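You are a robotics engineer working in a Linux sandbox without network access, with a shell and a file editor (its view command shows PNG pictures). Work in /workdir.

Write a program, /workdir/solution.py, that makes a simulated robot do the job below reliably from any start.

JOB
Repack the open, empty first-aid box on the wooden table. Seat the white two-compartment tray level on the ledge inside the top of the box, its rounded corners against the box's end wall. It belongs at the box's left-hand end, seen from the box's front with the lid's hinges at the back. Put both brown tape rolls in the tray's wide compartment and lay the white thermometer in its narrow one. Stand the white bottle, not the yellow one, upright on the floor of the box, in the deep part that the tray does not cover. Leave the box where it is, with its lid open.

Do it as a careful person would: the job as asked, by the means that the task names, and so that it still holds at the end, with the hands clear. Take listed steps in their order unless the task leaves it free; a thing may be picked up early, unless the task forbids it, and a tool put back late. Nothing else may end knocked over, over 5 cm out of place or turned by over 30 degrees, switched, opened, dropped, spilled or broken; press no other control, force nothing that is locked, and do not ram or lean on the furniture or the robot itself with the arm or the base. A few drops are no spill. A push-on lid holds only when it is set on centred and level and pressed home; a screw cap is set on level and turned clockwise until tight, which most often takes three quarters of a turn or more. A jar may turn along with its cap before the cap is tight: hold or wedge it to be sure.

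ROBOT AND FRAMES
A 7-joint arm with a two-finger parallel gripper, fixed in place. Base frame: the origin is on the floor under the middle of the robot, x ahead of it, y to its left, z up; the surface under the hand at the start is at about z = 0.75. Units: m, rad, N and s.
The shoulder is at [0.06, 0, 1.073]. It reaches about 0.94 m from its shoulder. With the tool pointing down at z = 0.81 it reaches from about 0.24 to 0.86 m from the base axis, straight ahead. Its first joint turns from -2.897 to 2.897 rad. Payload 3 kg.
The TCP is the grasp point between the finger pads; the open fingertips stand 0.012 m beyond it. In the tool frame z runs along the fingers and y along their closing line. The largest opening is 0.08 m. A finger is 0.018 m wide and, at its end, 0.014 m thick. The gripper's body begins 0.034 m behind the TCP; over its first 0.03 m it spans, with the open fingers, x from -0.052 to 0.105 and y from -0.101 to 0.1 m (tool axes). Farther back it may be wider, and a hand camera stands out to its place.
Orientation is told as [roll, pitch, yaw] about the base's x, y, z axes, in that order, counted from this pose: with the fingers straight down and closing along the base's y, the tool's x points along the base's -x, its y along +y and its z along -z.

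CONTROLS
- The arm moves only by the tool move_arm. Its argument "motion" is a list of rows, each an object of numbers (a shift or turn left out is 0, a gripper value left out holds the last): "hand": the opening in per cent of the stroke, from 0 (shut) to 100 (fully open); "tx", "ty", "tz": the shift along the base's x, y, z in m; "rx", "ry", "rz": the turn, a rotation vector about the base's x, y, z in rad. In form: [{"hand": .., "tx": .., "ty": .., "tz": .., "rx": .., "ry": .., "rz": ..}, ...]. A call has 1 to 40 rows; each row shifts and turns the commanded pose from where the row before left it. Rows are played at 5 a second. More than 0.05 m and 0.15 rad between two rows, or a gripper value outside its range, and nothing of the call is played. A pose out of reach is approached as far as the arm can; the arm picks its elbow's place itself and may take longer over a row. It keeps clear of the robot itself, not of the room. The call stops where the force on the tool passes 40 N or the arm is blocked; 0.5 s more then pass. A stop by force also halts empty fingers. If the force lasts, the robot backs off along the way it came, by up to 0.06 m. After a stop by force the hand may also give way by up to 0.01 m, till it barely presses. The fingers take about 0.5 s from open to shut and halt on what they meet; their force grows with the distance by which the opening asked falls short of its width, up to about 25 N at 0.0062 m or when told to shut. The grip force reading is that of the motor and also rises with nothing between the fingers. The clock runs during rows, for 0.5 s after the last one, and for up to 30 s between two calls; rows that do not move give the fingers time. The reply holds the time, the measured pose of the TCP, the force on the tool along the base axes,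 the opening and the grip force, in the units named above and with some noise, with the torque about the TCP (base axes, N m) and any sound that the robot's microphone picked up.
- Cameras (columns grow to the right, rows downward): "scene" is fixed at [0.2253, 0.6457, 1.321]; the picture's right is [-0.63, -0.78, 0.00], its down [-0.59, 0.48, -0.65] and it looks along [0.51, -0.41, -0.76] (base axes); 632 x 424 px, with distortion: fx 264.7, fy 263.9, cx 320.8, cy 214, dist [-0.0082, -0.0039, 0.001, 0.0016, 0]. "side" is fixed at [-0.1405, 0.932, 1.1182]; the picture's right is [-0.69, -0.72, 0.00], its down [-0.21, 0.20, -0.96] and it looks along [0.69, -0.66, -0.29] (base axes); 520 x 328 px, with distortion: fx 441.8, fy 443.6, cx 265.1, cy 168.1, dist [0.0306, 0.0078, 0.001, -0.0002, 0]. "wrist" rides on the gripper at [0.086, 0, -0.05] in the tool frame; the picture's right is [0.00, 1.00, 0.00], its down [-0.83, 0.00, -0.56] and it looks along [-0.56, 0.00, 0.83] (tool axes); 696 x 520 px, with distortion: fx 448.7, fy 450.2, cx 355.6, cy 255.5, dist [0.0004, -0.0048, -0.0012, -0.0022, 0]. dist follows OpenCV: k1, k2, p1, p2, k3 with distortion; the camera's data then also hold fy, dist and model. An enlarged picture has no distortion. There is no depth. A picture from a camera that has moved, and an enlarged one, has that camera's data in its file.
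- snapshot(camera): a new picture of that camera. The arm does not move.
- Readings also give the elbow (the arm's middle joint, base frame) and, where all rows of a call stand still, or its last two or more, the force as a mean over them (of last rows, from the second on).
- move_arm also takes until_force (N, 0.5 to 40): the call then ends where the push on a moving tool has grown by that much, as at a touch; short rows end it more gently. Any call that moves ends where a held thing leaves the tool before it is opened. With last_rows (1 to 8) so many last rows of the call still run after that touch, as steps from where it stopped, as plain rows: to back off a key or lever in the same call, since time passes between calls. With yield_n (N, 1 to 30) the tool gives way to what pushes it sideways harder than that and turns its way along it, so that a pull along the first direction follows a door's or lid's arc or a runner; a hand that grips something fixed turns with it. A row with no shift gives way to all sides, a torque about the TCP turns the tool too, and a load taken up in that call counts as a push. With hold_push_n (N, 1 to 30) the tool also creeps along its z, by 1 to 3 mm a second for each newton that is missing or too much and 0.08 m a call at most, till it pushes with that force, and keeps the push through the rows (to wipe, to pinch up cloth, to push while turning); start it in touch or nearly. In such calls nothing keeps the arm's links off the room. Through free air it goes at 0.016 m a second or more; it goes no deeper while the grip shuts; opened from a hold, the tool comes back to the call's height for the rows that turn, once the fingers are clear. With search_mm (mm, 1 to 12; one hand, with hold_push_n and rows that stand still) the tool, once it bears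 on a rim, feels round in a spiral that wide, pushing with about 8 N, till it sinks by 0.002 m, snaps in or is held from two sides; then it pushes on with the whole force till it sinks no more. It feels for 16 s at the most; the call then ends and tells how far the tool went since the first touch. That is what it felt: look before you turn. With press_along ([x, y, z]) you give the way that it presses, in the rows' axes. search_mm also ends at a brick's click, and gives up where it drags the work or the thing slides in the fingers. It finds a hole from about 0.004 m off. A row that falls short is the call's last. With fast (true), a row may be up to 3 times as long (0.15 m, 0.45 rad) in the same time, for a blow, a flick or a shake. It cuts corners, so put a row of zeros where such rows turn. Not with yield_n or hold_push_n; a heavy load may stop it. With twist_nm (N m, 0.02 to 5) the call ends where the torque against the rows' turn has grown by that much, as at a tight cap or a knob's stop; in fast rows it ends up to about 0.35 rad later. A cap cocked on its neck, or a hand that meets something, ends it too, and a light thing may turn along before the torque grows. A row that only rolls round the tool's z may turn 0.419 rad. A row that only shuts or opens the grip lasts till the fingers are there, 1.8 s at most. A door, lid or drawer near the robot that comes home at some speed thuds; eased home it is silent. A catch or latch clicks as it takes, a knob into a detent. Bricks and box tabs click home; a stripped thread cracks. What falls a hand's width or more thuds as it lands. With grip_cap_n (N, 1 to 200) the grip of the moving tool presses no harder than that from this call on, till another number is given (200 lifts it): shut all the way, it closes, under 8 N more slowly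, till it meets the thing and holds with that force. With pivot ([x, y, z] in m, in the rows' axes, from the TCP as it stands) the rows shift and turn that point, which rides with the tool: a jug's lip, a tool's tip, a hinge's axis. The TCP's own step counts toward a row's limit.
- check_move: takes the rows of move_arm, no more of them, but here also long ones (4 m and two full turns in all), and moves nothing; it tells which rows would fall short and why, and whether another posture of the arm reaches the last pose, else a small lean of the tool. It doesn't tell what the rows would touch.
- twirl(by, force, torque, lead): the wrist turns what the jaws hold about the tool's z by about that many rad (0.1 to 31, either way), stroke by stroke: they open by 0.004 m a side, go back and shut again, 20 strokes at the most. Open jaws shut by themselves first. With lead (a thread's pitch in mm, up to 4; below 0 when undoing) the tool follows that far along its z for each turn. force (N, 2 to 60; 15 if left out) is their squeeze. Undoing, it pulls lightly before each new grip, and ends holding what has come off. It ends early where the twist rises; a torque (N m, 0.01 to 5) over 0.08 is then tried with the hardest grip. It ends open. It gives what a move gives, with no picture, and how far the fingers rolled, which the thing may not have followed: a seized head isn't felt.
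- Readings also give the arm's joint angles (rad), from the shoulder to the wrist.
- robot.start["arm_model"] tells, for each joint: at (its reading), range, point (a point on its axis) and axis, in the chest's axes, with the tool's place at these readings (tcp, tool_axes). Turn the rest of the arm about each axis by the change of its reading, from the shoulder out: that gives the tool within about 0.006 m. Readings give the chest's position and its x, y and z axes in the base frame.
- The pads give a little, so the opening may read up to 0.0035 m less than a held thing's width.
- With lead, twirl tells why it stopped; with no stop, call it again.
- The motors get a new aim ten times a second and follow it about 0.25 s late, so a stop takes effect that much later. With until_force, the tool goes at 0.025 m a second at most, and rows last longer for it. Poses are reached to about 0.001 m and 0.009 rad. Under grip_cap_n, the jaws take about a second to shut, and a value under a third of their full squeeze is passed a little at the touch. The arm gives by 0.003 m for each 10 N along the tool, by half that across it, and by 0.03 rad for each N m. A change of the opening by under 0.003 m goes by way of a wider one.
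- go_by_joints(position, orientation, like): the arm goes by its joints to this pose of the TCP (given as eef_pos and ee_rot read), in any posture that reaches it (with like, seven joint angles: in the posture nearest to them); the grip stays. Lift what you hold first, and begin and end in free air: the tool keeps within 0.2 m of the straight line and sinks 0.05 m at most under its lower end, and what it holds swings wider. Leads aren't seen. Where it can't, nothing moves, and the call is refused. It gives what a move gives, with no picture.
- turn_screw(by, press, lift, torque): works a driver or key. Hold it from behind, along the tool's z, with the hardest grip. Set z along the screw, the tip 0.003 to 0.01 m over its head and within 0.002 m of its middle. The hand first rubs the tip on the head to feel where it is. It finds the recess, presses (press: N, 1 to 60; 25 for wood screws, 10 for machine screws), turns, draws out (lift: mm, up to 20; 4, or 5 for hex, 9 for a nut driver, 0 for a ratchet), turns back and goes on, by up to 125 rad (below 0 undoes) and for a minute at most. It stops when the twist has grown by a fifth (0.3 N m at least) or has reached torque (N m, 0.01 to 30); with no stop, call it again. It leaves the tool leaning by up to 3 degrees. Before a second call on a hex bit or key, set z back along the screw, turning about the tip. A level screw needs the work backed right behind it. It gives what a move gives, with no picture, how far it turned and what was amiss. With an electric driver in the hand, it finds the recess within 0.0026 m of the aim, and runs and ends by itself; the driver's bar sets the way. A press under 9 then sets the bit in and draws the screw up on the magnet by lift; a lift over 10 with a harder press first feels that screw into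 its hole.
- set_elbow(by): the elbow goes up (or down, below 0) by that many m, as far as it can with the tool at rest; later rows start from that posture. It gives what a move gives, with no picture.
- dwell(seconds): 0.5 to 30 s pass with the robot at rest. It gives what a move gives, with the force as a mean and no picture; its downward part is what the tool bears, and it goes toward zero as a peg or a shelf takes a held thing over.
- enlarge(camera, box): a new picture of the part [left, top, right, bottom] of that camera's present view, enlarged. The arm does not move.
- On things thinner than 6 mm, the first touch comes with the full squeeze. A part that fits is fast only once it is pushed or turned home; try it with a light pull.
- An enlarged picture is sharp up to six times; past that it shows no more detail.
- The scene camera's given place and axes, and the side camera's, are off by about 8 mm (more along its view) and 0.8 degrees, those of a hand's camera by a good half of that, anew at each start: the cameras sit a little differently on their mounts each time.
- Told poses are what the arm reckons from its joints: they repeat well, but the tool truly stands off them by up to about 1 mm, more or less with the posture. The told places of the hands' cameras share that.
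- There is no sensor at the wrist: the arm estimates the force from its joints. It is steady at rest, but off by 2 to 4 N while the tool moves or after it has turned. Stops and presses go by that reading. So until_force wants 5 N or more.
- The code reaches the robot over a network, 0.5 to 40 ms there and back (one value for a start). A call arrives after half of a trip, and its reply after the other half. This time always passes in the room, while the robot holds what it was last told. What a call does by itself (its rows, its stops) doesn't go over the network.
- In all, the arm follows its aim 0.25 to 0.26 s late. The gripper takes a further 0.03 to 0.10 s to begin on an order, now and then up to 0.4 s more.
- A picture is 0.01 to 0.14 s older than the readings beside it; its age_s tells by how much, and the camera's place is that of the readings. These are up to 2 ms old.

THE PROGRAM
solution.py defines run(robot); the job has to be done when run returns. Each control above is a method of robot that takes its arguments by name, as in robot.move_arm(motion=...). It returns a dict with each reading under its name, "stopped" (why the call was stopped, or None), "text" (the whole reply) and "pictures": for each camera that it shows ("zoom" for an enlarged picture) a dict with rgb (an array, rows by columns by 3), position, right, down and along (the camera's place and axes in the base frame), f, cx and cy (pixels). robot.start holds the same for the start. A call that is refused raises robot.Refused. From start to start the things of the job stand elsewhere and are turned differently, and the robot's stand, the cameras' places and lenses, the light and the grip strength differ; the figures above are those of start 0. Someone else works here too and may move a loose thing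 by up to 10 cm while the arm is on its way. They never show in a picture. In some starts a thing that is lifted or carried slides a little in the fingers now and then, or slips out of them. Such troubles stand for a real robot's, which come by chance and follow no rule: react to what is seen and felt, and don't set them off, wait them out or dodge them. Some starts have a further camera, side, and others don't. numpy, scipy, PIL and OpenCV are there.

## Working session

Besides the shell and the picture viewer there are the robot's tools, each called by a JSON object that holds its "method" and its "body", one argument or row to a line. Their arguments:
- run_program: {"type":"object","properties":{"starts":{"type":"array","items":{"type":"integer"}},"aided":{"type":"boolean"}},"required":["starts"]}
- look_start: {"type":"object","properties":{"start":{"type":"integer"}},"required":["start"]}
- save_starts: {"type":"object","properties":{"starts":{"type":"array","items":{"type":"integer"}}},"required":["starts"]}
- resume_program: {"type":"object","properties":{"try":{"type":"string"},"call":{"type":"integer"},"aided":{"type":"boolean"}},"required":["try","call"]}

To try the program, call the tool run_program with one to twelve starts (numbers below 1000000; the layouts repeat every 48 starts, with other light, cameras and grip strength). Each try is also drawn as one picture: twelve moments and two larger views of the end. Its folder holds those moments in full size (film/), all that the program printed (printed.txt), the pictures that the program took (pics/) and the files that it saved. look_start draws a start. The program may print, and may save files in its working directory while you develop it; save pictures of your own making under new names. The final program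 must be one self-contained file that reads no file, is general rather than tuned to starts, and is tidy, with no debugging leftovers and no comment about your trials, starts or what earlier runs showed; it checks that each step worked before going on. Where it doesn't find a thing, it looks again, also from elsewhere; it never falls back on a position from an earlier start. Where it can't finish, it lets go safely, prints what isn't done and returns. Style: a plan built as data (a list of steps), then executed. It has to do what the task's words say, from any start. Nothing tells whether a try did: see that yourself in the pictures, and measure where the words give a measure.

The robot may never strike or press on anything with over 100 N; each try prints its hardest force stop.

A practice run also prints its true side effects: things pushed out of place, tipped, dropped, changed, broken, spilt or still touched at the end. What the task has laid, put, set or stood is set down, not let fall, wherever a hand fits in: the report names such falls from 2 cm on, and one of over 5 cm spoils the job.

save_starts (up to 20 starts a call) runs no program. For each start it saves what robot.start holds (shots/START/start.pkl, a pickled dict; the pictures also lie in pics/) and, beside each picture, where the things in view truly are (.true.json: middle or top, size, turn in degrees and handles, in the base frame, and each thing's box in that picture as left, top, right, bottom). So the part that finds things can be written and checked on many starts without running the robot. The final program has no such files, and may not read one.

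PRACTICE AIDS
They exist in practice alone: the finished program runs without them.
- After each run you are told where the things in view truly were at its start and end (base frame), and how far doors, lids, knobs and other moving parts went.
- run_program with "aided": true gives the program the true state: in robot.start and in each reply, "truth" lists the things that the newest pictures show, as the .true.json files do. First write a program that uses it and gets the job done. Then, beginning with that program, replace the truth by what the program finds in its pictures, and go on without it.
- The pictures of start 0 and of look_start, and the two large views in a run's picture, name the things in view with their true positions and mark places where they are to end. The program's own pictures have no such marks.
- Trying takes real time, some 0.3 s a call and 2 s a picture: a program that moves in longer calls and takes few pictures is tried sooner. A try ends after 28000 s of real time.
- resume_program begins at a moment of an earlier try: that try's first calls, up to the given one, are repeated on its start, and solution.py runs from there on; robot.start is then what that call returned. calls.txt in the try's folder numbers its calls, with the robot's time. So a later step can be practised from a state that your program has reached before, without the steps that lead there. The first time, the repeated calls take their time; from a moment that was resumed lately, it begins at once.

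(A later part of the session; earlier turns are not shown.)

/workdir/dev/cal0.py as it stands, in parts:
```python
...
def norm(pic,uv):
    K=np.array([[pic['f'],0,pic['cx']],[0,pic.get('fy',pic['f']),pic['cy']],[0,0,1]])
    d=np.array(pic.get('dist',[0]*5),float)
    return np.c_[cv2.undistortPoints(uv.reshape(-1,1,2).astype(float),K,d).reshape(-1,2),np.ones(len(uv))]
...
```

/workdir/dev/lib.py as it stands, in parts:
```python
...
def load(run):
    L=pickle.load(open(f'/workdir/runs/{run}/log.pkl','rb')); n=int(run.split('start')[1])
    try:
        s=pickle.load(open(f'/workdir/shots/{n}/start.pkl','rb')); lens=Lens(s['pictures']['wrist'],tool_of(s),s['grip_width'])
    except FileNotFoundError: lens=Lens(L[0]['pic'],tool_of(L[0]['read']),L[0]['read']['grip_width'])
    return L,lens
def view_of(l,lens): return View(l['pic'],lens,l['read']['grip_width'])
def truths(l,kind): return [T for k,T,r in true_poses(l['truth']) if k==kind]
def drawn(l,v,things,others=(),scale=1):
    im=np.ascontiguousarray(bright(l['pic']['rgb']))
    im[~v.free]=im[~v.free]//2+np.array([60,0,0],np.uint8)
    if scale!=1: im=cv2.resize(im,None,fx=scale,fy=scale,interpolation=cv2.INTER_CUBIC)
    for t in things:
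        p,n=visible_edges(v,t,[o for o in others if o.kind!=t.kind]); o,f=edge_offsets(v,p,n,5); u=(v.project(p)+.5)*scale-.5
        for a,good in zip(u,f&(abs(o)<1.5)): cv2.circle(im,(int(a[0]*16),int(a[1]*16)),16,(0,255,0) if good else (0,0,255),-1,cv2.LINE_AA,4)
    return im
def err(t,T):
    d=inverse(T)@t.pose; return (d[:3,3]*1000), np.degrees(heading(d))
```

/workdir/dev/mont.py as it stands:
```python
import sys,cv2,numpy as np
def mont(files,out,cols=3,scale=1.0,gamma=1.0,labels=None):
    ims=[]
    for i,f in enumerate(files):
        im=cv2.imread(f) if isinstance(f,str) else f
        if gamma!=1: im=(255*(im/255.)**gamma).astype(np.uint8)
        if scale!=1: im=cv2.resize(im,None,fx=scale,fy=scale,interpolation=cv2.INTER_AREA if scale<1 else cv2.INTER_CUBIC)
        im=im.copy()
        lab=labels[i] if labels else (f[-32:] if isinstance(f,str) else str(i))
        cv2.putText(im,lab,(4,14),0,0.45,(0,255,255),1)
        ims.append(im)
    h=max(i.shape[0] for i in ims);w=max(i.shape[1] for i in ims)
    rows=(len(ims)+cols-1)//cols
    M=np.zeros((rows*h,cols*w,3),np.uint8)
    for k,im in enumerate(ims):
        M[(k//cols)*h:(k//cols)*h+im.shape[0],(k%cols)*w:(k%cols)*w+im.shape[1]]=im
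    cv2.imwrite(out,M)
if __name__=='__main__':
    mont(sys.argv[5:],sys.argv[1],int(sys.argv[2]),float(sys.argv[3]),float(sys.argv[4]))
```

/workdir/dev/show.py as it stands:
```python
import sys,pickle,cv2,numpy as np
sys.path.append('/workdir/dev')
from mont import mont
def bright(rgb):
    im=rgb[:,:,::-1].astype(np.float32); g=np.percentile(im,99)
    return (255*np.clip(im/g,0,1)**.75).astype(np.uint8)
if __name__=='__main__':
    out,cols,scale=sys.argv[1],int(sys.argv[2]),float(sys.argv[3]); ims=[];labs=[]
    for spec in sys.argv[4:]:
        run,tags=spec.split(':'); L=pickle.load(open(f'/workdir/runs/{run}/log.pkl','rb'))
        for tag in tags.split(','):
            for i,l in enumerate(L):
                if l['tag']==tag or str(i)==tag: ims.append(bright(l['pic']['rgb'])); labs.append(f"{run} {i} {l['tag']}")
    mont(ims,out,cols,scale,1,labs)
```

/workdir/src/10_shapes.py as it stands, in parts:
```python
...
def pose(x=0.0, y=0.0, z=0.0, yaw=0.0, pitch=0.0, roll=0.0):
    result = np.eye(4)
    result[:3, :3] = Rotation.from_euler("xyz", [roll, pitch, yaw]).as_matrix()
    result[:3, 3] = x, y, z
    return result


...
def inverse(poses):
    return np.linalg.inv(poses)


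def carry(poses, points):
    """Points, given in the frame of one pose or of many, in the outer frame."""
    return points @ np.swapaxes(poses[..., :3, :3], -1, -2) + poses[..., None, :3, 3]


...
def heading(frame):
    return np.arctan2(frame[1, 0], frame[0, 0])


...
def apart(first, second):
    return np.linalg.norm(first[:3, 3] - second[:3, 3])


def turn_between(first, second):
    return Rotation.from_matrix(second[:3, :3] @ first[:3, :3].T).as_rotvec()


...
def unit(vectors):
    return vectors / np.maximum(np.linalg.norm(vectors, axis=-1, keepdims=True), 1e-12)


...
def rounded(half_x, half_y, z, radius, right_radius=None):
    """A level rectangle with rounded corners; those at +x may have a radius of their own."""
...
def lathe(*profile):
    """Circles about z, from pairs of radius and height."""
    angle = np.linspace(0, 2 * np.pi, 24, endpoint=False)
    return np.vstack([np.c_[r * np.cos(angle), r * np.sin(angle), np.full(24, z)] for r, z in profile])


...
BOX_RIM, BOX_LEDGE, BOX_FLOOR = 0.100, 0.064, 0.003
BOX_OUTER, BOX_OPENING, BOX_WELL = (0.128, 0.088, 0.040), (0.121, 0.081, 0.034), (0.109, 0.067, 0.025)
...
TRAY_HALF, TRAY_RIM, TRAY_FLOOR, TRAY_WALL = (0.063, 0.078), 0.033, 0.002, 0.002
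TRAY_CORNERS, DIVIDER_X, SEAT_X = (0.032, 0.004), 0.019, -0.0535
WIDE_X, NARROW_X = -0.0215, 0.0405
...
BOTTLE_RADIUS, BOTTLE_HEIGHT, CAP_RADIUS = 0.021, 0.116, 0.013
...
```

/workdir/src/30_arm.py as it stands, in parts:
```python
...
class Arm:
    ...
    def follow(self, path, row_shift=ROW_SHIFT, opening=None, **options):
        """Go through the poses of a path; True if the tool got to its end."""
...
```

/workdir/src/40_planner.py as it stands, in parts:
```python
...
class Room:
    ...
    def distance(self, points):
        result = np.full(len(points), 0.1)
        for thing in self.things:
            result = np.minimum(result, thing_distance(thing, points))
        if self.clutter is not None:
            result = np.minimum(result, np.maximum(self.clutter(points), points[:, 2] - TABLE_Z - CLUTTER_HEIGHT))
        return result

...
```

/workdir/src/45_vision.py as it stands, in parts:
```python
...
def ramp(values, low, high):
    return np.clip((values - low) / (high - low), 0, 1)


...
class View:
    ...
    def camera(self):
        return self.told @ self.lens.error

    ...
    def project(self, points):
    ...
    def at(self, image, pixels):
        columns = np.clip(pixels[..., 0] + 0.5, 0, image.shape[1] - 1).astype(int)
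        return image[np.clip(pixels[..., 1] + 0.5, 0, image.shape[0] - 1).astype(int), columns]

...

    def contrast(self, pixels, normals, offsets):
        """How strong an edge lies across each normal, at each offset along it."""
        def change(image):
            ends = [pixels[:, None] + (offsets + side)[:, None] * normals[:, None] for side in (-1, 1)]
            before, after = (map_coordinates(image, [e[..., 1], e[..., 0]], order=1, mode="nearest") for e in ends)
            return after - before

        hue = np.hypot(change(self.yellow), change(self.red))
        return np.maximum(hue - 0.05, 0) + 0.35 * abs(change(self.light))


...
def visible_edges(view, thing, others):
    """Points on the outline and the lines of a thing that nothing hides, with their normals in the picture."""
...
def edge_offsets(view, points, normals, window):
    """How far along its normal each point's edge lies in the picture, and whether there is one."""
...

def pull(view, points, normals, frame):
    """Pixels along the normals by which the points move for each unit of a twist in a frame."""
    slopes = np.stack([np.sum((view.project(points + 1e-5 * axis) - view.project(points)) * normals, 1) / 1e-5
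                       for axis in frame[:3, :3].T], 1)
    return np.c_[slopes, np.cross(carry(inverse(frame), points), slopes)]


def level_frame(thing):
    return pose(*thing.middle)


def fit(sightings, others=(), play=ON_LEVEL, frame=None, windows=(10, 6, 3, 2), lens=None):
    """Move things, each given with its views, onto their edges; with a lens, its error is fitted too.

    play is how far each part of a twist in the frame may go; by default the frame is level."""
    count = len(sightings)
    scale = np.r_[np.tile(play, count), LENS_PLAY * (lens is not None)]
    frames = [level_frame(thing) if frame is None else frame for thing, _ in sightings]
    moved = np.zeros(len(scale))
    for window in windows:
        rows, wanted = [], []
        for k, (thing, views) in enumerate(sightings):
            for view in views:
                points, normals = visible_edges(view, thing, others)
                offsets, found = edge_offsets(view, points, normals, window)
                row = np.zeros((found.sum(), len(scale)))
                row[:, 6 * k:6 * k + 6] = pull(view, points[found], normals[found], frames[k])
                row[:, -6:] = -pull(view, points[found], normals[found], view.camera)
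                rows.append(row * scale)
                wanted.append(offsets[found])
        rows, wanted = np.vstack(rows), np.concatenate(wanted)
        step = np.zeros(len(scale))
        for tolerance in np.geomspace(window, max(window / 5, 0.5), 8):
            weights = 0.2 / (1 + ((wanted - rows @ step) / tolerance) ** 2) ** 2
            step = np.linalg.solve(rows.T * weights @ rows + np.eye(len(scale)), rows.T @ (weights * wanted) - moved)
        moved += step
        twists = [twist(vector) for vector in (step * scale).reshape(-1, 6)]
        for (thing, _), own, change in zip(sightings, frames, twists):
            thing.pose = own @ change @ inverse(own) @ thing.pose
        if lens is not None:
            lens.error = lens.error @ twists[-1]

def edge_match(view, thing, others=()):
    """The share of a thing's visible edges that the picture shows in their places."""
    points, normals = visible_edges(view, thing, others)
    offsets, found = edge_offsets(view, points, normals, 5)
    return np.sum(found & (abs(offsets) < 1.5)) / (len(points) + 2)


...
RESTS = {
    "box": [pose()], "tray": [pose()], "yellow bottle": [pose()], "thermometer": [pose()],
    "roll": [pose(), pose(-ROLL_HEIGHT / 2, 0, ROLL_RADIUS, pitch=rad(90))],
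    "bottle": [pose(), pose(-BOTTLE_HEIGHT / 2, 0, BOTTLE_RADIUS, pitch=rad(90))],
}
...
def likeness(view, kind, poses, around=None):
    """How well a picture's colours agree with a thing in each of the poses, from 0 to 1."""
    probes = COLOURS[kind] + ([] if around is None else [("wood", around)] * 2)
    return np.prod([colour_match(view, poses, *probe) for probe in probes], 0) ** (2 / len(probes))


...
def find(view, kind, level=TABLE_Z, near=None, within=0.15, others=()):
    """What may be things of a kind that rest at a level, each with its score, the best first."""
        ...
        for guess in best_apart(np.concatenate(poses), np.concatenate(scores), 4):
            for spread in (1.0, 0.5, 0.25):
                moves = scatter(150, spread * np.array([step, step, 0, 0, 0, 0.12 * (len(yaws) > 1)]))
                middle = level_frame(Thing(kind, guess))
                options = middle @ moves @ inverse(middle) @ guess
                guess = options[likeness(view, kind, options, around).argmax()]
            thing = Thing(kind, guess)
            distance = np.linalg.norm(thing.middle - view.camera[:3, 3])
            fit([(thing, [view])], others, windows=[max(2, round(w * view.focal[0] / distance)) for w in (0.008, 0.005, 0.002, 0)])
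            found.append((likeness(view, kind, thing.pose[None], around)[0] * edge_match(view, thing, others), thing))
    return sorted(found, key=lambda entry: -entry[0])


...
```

View /workdir/view/a.png

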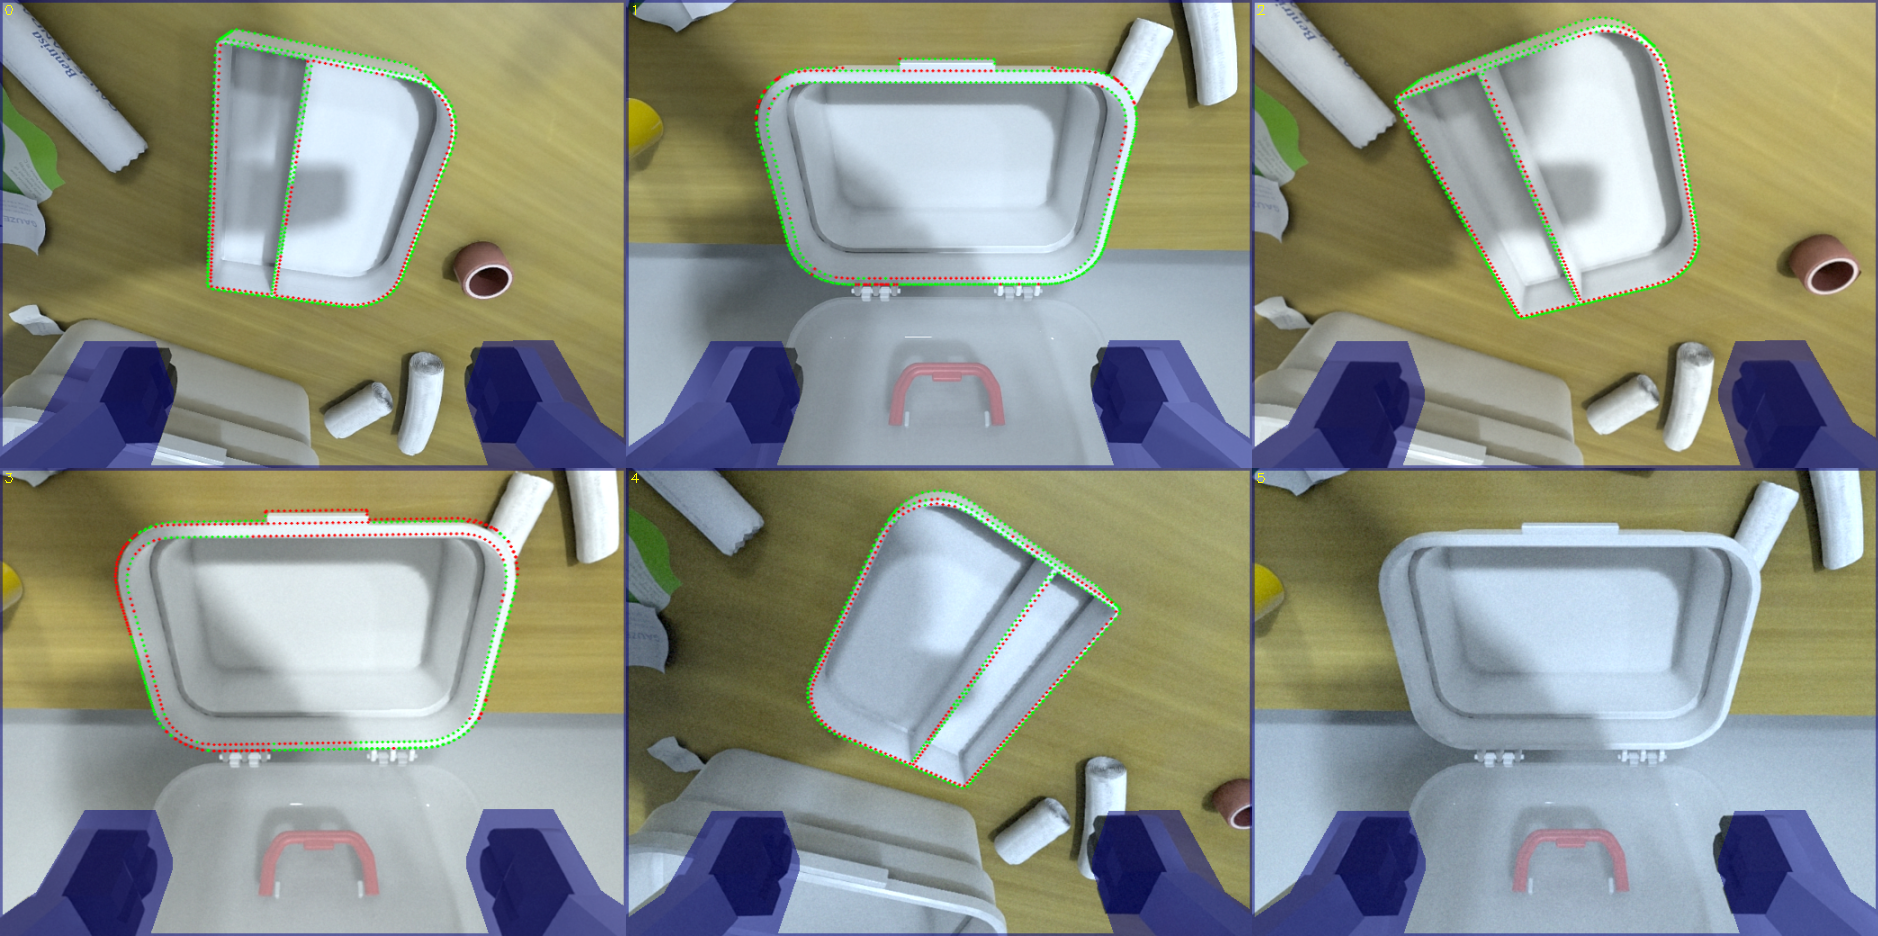

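```bash
cd /workdir; python3 - <<'PYEOF'
p='/workdir/src/45_vision.py'; s=open(p).read()
a=s.index("    def contrast(self"); b=s.index("def pull(")
s=s[:a]+'''    def change(self, image, pixels, normals, offsets):
        """By how much an image rises across each normal, at each offset along it."""
        ends = [pixels[:, None] + (offsets + side)[:, None] * normals[:, None] for side in (-1, 1)]
        before, after = (map_coordinates(image, [e[..., 1], e[..., 0]], order=1, mode="nearest") for e in ends)
        return after - before


# ---------------------------------------------------------------------------------------------
# Edges of things, and poses fitted to them
# ---------------------------------------------------------------------------------------------

EDGE_SPACING, LEAST_CONTRAST, HUE_BLEED = 6.0, 0.008, 0.5
LENS_PLAY = np.array([0.006, 0.006, 0.01, 0.012, 0.012, 0.012])
ON_LEVEL = np.array([0.02, 0.02, 0.0, 0.0, 0.0, 0.3])


def level_line(points):
    return points, np.tile([0.0, 0.0, 1.0], (len(points), 1))


def band(radius, z):
    return lathe((radius, z)), lathe((1.0, 0.0))


# Closed lines that show on a thing besides its outline, with the way their surface faces.
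LINES = {
    "box": [level_line(rounded(*BOX_OUTER[:2], BOX_RIM, 0.041)), level_line(rounded(*BOX_OPENING[:2], BOX_RIM, 0.034))],
    "tray": [level_line(rounded(*TRAY_HALF, TRAY_RIM, *TRAY_CORNERS)),
             level_line(rounded(0.0395, 0.076, TRAY_RIM, 0.030, 0.0005) + [WIDE_X, 0, 0]),
             level_line(rounded(0.0205, 0.076, TRAY_RIM, 0.0005, 0.002) + [NARROW_X, 0, 0])],
    "bottle": [level_line(lathe((CAP_RADIUS, BOTTLE_HEIGHT))), band(BOTTLE_RADIUS, 0.008), band(BOTTLE_RADIUS, 0.056)],
}


def along_line(view, corners):
    """Evenly spaced points on a closed line, their outward normals in the picture, and the corners they follow."""
    corners = np.vstack([corners, corners[:1]])
    lengths = np.linalg.norm(np.diff(corners, axis=0), axis=1)
    distances = np.linalg.norm((corners[1:] + corners[:-1]) / 2 - view.camera[:3, 3], axis=1)
    run = np.r_[0, np.cumsum(lengths / distances * view.focal[0])]
    marks = np.arange(EDGE_SPACING / 2, run[-1], EDGE_SPACING)
    points = np.stack([np.interp(marks, run, axis) for axis in corners.T], 1)
    index = np.searchsorted(run, marks) - 1
    ahead = unit(view.project(points + 1e-4 * unit(corners[index + 1] - corners[index])) - view.project(points))
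    return points, ahead[:, ::-1] * [1, -1], index


class Edges:
    """Points on a thing's outline that nothing hides, with their normals in a picture.

    Against the wood, the change of hue marks the outline. Where white stands against white
    (plain), changes of brightness count too, and so do the lines on the thing."""

    def __init__(self, view, thing, others=(), plain=False):
        self.view, self.kind, self.plain = view, thing.kind, plain
        parts = thing.parts
        shapes = [view.project(part).astype(np.float32) for part in parts]
        hulls = [cv2.convexHull(shape, returnPoints=False)[:, 0] for shape in shapes]
        found = []
        for k, part in enumerate(parts):
            points, normals, _ = along_line(view, part[hulls[k]])
            rest = [shapes[j][hulls[j]] for j in range(len(parts)) if j != k]
            shown = np.array([all(cv2.pointPolygonTest(hull, pixel, True) < -1 for hull in rest)
                              for pixel in map(tuple, view.project(points))], bool)
            found.append((points[shown], normals[shown], np.ones(shown.sum(), bool)))
        for corners, facing in LINES.get(thing.kind, []) * plain:
            points, normals, index = along_line(view, carry(thing.pose, corners))
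            shown = np.sum(facing[index] @ thing.pose[:3, :3].T * unit(view.camera[:3, 3] - points), 1) > 0.25
            found.append((points[shown], normals[shown], np.zeros(shown.sum(), bool)))
        points, normals, outline = (np.concatenate(column) for column in zip(*found))
        shown = view.at(view.free, view.project(points))
        holders = [other for other in others if other.kind in ("box", "tray") and other.kind != thing.kind]
        if holders and shown.any():
            toward = unit(view.camera[:3, 3] - points[shown])[:, None]
            rays = points[shown, None] + np.linspace(0.004, 0.12, 60)[:, None] * toward
            shown[shown] = Room(holders).distance(rays.reshape(-1, 3)).reshape(-1, 60).min(1) > 0.0003
        self.points, self.normals, self.outline = points[shown], normals[shown], outline[shown]

    def contrast(self, offsets):
        """How strong an edge of the right sort lies at each offset along each normal."""
        view, pixels = self.view, self.view.project(self.points)
        hues = -view.red if self.kind == "roll" else 0.9 * view.yellow + 0.45 * view.red
        hue = view.change(hues, pixels, self.normals, offsets + HUE_BLEED)
        light = 0.35 * self.plain * abs(view.change(view.light, pixels, self.normals, offsets))
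        return np.where(self.outline[:, None], np.maximum(hue - 0.06, 0) + light * ramp(hue, -0.12, -0.06),
                        light * ramp(abs(hue), 0.2, 0.1))

    def offsets(self, window):
        """How far along its normal each point's edge lies, and how strong it is."""
        offsets = np.arange(-window - 1, window + 1.1, 0.5)
        contrast = self.contrast(offsets)
        peaks = (contrast[:, 1:-1] >= contrast[:, :-2]) & (contrast[:, 1:-1] > contrast[:, 2:])
        best = 1 + np.argmax(peaks * contrast[:, 1:-1] * np.exp(-(offsets[1:-1] / window) ** 2), 1)
        before, peak, after = (contrast[np.arange(len(best)), best + k] for k in (-1, 0, 1))
        finer = np.clip((before - after) / np.minimum(2 * (before + after - 2 * peak), -1e-9), -1, 1)
        return offsets[best] + 0.5 * finer, peak * peaks.any(1)

    def match(self, tolerance=2.0):
        """The share of the edges that the picture shows in their places."""
        offsets, strength = self.offsets(tolerance + 1)
        return np.sum(ramp(strength, 0.004, 0.025) * (abs(offsets) < tolerance)) / (len(offsets) + 2)


'''+s[b:]
s=s.replace("def fit(sightings, others=(), play=ON_LEVEL, frame=None, windows=(10, 6, 3, 2), lens=None):","def fit(sightings, windows, others=(), plain=False, play=ON_LEVEL, frame=None, lens=None):")
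s=s.replace('''                points, normals = visible_edges(view, thing, others)
                offsets, found = edge_offsets(view, points, normals, window)
                row = np.zeros((found.sum(), len(scale)))
                row[:, 6 * k:6 * k + 6] = pull(view, points[found], normals[found], frames[k])
                row[:, -6:] = -pull(view, points[found], normals[found], view.camera)
''','''                edges = Edges(view, thing, others, plain)
                offsets, strength = edges.offsets(window)
                found = strength > LEAST_CONTRAST
                row = np.zeros((found.sum(), len(scale)))
                row[:, 6 * k:6 * k + 6] = pull(edges, frames[k])[found]
                row[:, -6:] = -pull(edges, view.camera)[found]
''')
a=s.index("def pull("); b=s.index("def level_frame")
s=s[:a]+'''def pull(edges, frame):
    """Pixels along their normals by which edges move for each unit of a twist in a frame."""
    pixels = edges.view.project(edges.points)
    slopes = np.stack([np.sum((edges.view.project(edges.points + 1e-5 * axis) - pixels) * edges.normals, 1) / 1e-5
                       for axis in frame[:3, :3].T], 1)
    return np.c_[slopes, np.cross(carry(inverse(frame), edges.points), slopes)]


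'''+s[b:]
a=s.index("def edge_match("); b=s.index("# ----",a)
s=s[:a]+s[b:]
s=s.replace("np.geomspace(window, max(window / 5, 0.5), 8)","np.geomspace(2 * window, max(window / 3, 0.7), 10)")
s=s.replace('''            fit([(thing, [view])], others, windows=[max(2, round(w * view.focal[0] / distance)) for w in (0.008, 0.005, 0.002, 0)])
            found.append((likeness(view, kind, thing.pose[None], around)[0] * edge_match(view, thing, others), thing))''',
'''            windows = [max(3, round(w * view.focal[0] / distance)) for w in (1.5 * step + 0.004, step + 0.002, 0.003, 0)]
            fit([(thing, [view])], windows, others, around is None)
            score = likeness(view, kind, thing.pose[None], around)[0] * Edges(view, thing, others, around is None).match()
            found.append((score * (1.0 if rest is RESTS[kind][0] else 0.85), thing))''')
open(p,'w').write(s)
p='/workdir/dev/lib.py'; s=open(p).read()
s=s.replace("def drawn(l,v,things,others=(),scale=1):","def drawn(l,v,things,others=(),scale=1,plain=False):").replace("p,n=visible_edges(v,t,[o for o in others if o.kind!=t.kind]); o,f=edge_offsets(v,p,n,5); u=(v.project(p)+.5)*scale-.5","e=Edges(v,t,others,plain); o,f=e.offsets(3); f=f>.008; u=(v.project(e.points)+.5)*scale-.5")
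s=s.replace("return (d[:3,3]*1000), np.degrees(heading(d))","return np.r_[d[:3,3]*1000, np.degrees(heading(d))]")
open(p,'w').write(s)
PYEOF
cat > dev/t2.py <<'PYEOF'
from lib import *
ims=[]; cal={}
for run in sys.argv[1:]:
    L,lens=load(run)
    tv=[(l,view_of(l,lens)) for l in L if l['tag']=='tray view']; bv=[(l,view_of(l,lens)) for l in L if l['tag']=='box view']
    sv=[(l,view_of(l,lens)) for l in L if l['tag']=='survey']
    t0=time.process_time()
    tray=max((f for l,v in sv for f in find(v,'tray')),key=lambda f:f[0])[1]
    TT,TB=truths(tv[0][0],'tray')[0],(truths(bv[0][0],'box') or [None])[0]
    fit([(tray,[v for l,v in tv+sv])],(24,16,10,6,3,2,2),lens=lens)
    print(run,'tray',err(tray,TT),(lens.error[:3,3]*1000),np.degrees(turn_between(np.eye(4),lens.error)),np.array([Edges(v,tray).match() for l,v in tv]))
    F=sorted((f for l,v in sv for f in find(v,'box')),key=lambda f:-f[0]); print('   coarse box',[(round(float(s),2),int(apart(t.pose,TB)*1000)) for s,t in F[:5]])
    F=find(bv[0][1],'box'); print('   close box',[(round(float(s),2),int(apart(t.pose,TB)*1000)) for s,t in F[:5]]); box=F[0][1]
    fit([(box,[v for l,v in bv])],(6,3,2)); e1=err(box,TB)
    fit([(tray,[v for l,v in tv+sv]),(box,[v for l,v in bv+sv])],(3,2,2),lens=lens)
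    print('   box',e1,'both',err(tray,TT),err(box,TB),(lens.error[:3,3]*1000),np.degrees(turn_between(np.eye(4),lens.error)))
    cal[run]=lens.error
    ims+=[drawn(*bv[0],[box],plain=True)]
pickle.dump(cal,open('dev/cal.pkl','wb'))
mont(ims[:3],'view/a.png',3,.9)
PYEOF
python3 dev/t2.py 007_start0 008_start{1,3,4,5,6,7,13,15}
```

```text
007_start0 tray [0.52 0.97 0.5  0.18] [-0.37  1.25 -8.37] [ 0.07 -0.01 -0.03] [0.99 0.99 0.99 0.98]
   coarse box [(0.48, 0), (0.47, 2), (0.24, 706), (0.15, 591), (0.14, 90)]
   close box [(0.57, 0), (0.57, 0), (0.09, 66), (0.07, 58)]
   box [-0.08  0.45  0.   -0.06] both [0.52 0.98 0.5  0.18] [-0.04  0.4   0.   -0.03] [-0.35  1.16 -8.5 ] [ 0.04 -0.01 -0.04]
008_start1 tray [ 0.24 -0.59  0.5  -0.07] [-0.37  1.02  4.21] [-0.09  0.24 -0.01] [0.95 0.99 0.99 0.95]
   coarse box [(0.48, 2), (0.16, 107), (0.13, 37), (0.12, 112), (0.07, 743)]
   close box [(0.62, 0), (0.62, 0), (0.08, 68), (0.04, 146)]
   box [-0.42 -0.74  0.   -0.05] both [ 0.23 -0.58  0.5  -0.1 ] [-0.16 -0.81  0.   -0.05] [-0.46  0.61  4.07] [-0.17  0.25  0.01]
008_start3 tray [0.91 0.54 0.5  0.51] [ 1.33  1.69 -4.91] [-0.1   0.14  0.09] [0.99 0.99 0.97 0.98]
   coarse box [(0.39, 2), (0.07, 635), (0.07, 635), (0.07, 121), (0.06, 529)]
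   close box [(0.52, 1), (0.52, 1), (0.09, 64), (0.07, 63)]
   box [-1.89 -0.54  0.   -0.  ] both [0.9  0.54 0.5  0.51] [-1.88 -0.67  0.    0.02] [ 1.5   1.22 -5.07] [-0.18  0.1   0.1 ]
008_start4 tray [-0.59  0.05  0.5  -0.35] [ 1.17 -3.22  1.07] [0.11 0.27 0.39] [0.99 0.98 0.97 0.98]
   coarse box [(0.41, 2), (0.15, 181), (0.08, 541), (0.06, 663), (0.05, 669)]
   close box [(0.4, 0), (0.4, 0), (0.07, 67), (0.07, 60)]
   box [-0.81 -0.19  0.   -0.16] both [-0.58  0.11  0.5  -0.36] [-0.64 -0.33  0.   -0.13] [ 1.35 -3.68  0.88] [0.03 0.23 0.4 ]
008_start5 tray [ 0.25 -1.04  0.5   0.03] [-0.49 -6.26 -0.68] [0.51 0.04 0.01] [0.99 0.99 0.97 0.94]
   coarse box [(0.55, 2), (0.43, 3), (0.17, 39), (0.15, 693), (0.15, 688)]
   close box [(0.52, 1), (0.09, 56), (0.08, 70), (0.08, 66)]
   box [-2.   -0.3   0.    0.01] both [ 0.25 -1.03  0.5   0.02] [-2.08 -0.37  0.    0.03] [-0.44 -6.32 -0.73] [0.5  0.03 0.02]
008_start6 tray [1.66 0.09 0.5  0.21] [-0.9   1.31 -1.13] [ 0.22 -0.04  0.1 ] [0.99 0.99 0.94 0.99]
   coarse box [(0.2, 604), (0.16, 39), (0.15, 44), (0.11, 81), (0.09, 743)]
   close box [(0.49, 0), (0.49, 0), (0.08, 67), (0.07, 62)]
   box [ 0.69 -0.54  0.   -0.13] both [1.66 0.08 0.5  0.18] [ 0.63 -0.6   0.   -0.13] [-0.91  0.98 -1.21] [ 0.16 -0.04  0.13]
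008_start7 tray [-0.3  -0.02  0.5  -0.06] [ 4.36 -1.24 -2.07] [ 0.32 -0.25 -0.02] [0.99 0.99 0.97 0.99]
   coarse box [(0.55, 3), (0.55, 3), (0.49, 1), (0.18, 695), (0.16, 107)]
   close box [(0.58, 0), (0.58, 0), (0.08, 69), (0.05, 51)]
   box [-0.73 -0.32  0.   -0.09] both [-0.29 -0.01  0.5  -0.08] [-0.62 -0.43  0.   -0.1 ] [ 4.43 -1.42 -2.22] [ 0.29 -0.26 -0.01]
008_start13 tray [-0.55 -0.11  0.5   0.08] [-1.01 -1.42 -2.26] [-0.32 -0.19 -0.67] [0.98 0.99 0.98 0.99]
   coarse box [(0.46, 0), (0.14, 236), (0.1, 235), (0.1, 194), (0.09, 239)]
   close box [(0.52, 0), (0.52, 0), (0.11, 47), (0.11, 46)]
   box [-0.18 -0.64  0.    0.05] both [-0.54 -0.1   0.5   0.11] [-0.1  -0.46  0.    0.08] [-1.12 -1.34 -2.3 ] [-0.31 -0.16 -0.69]
008_start15 tray [ 0.6  -0.17  0.5   0.01] [ 0.77 -2.45  8.07] [-0.02  0.08  0.3 ] [0.99 0.99 0.99 0.95]
   coarse box [(0.62, 2), (0.48, 1), (0.37, 265), (0.13, 100), (0.1, 751)]
   close box [(0.52, 0), (0.52, 0), (0.07, 65), (0.06, 58)]
   box [ 0.06 -0.69  0.   -0.11] both [ 0.6  -0.17  0.5  -0.01] [ 0.1  -0.76  0.   -0.1 ] [ 0.82 -2.7   8.  ] [-0.07  0.06  0.31]
```

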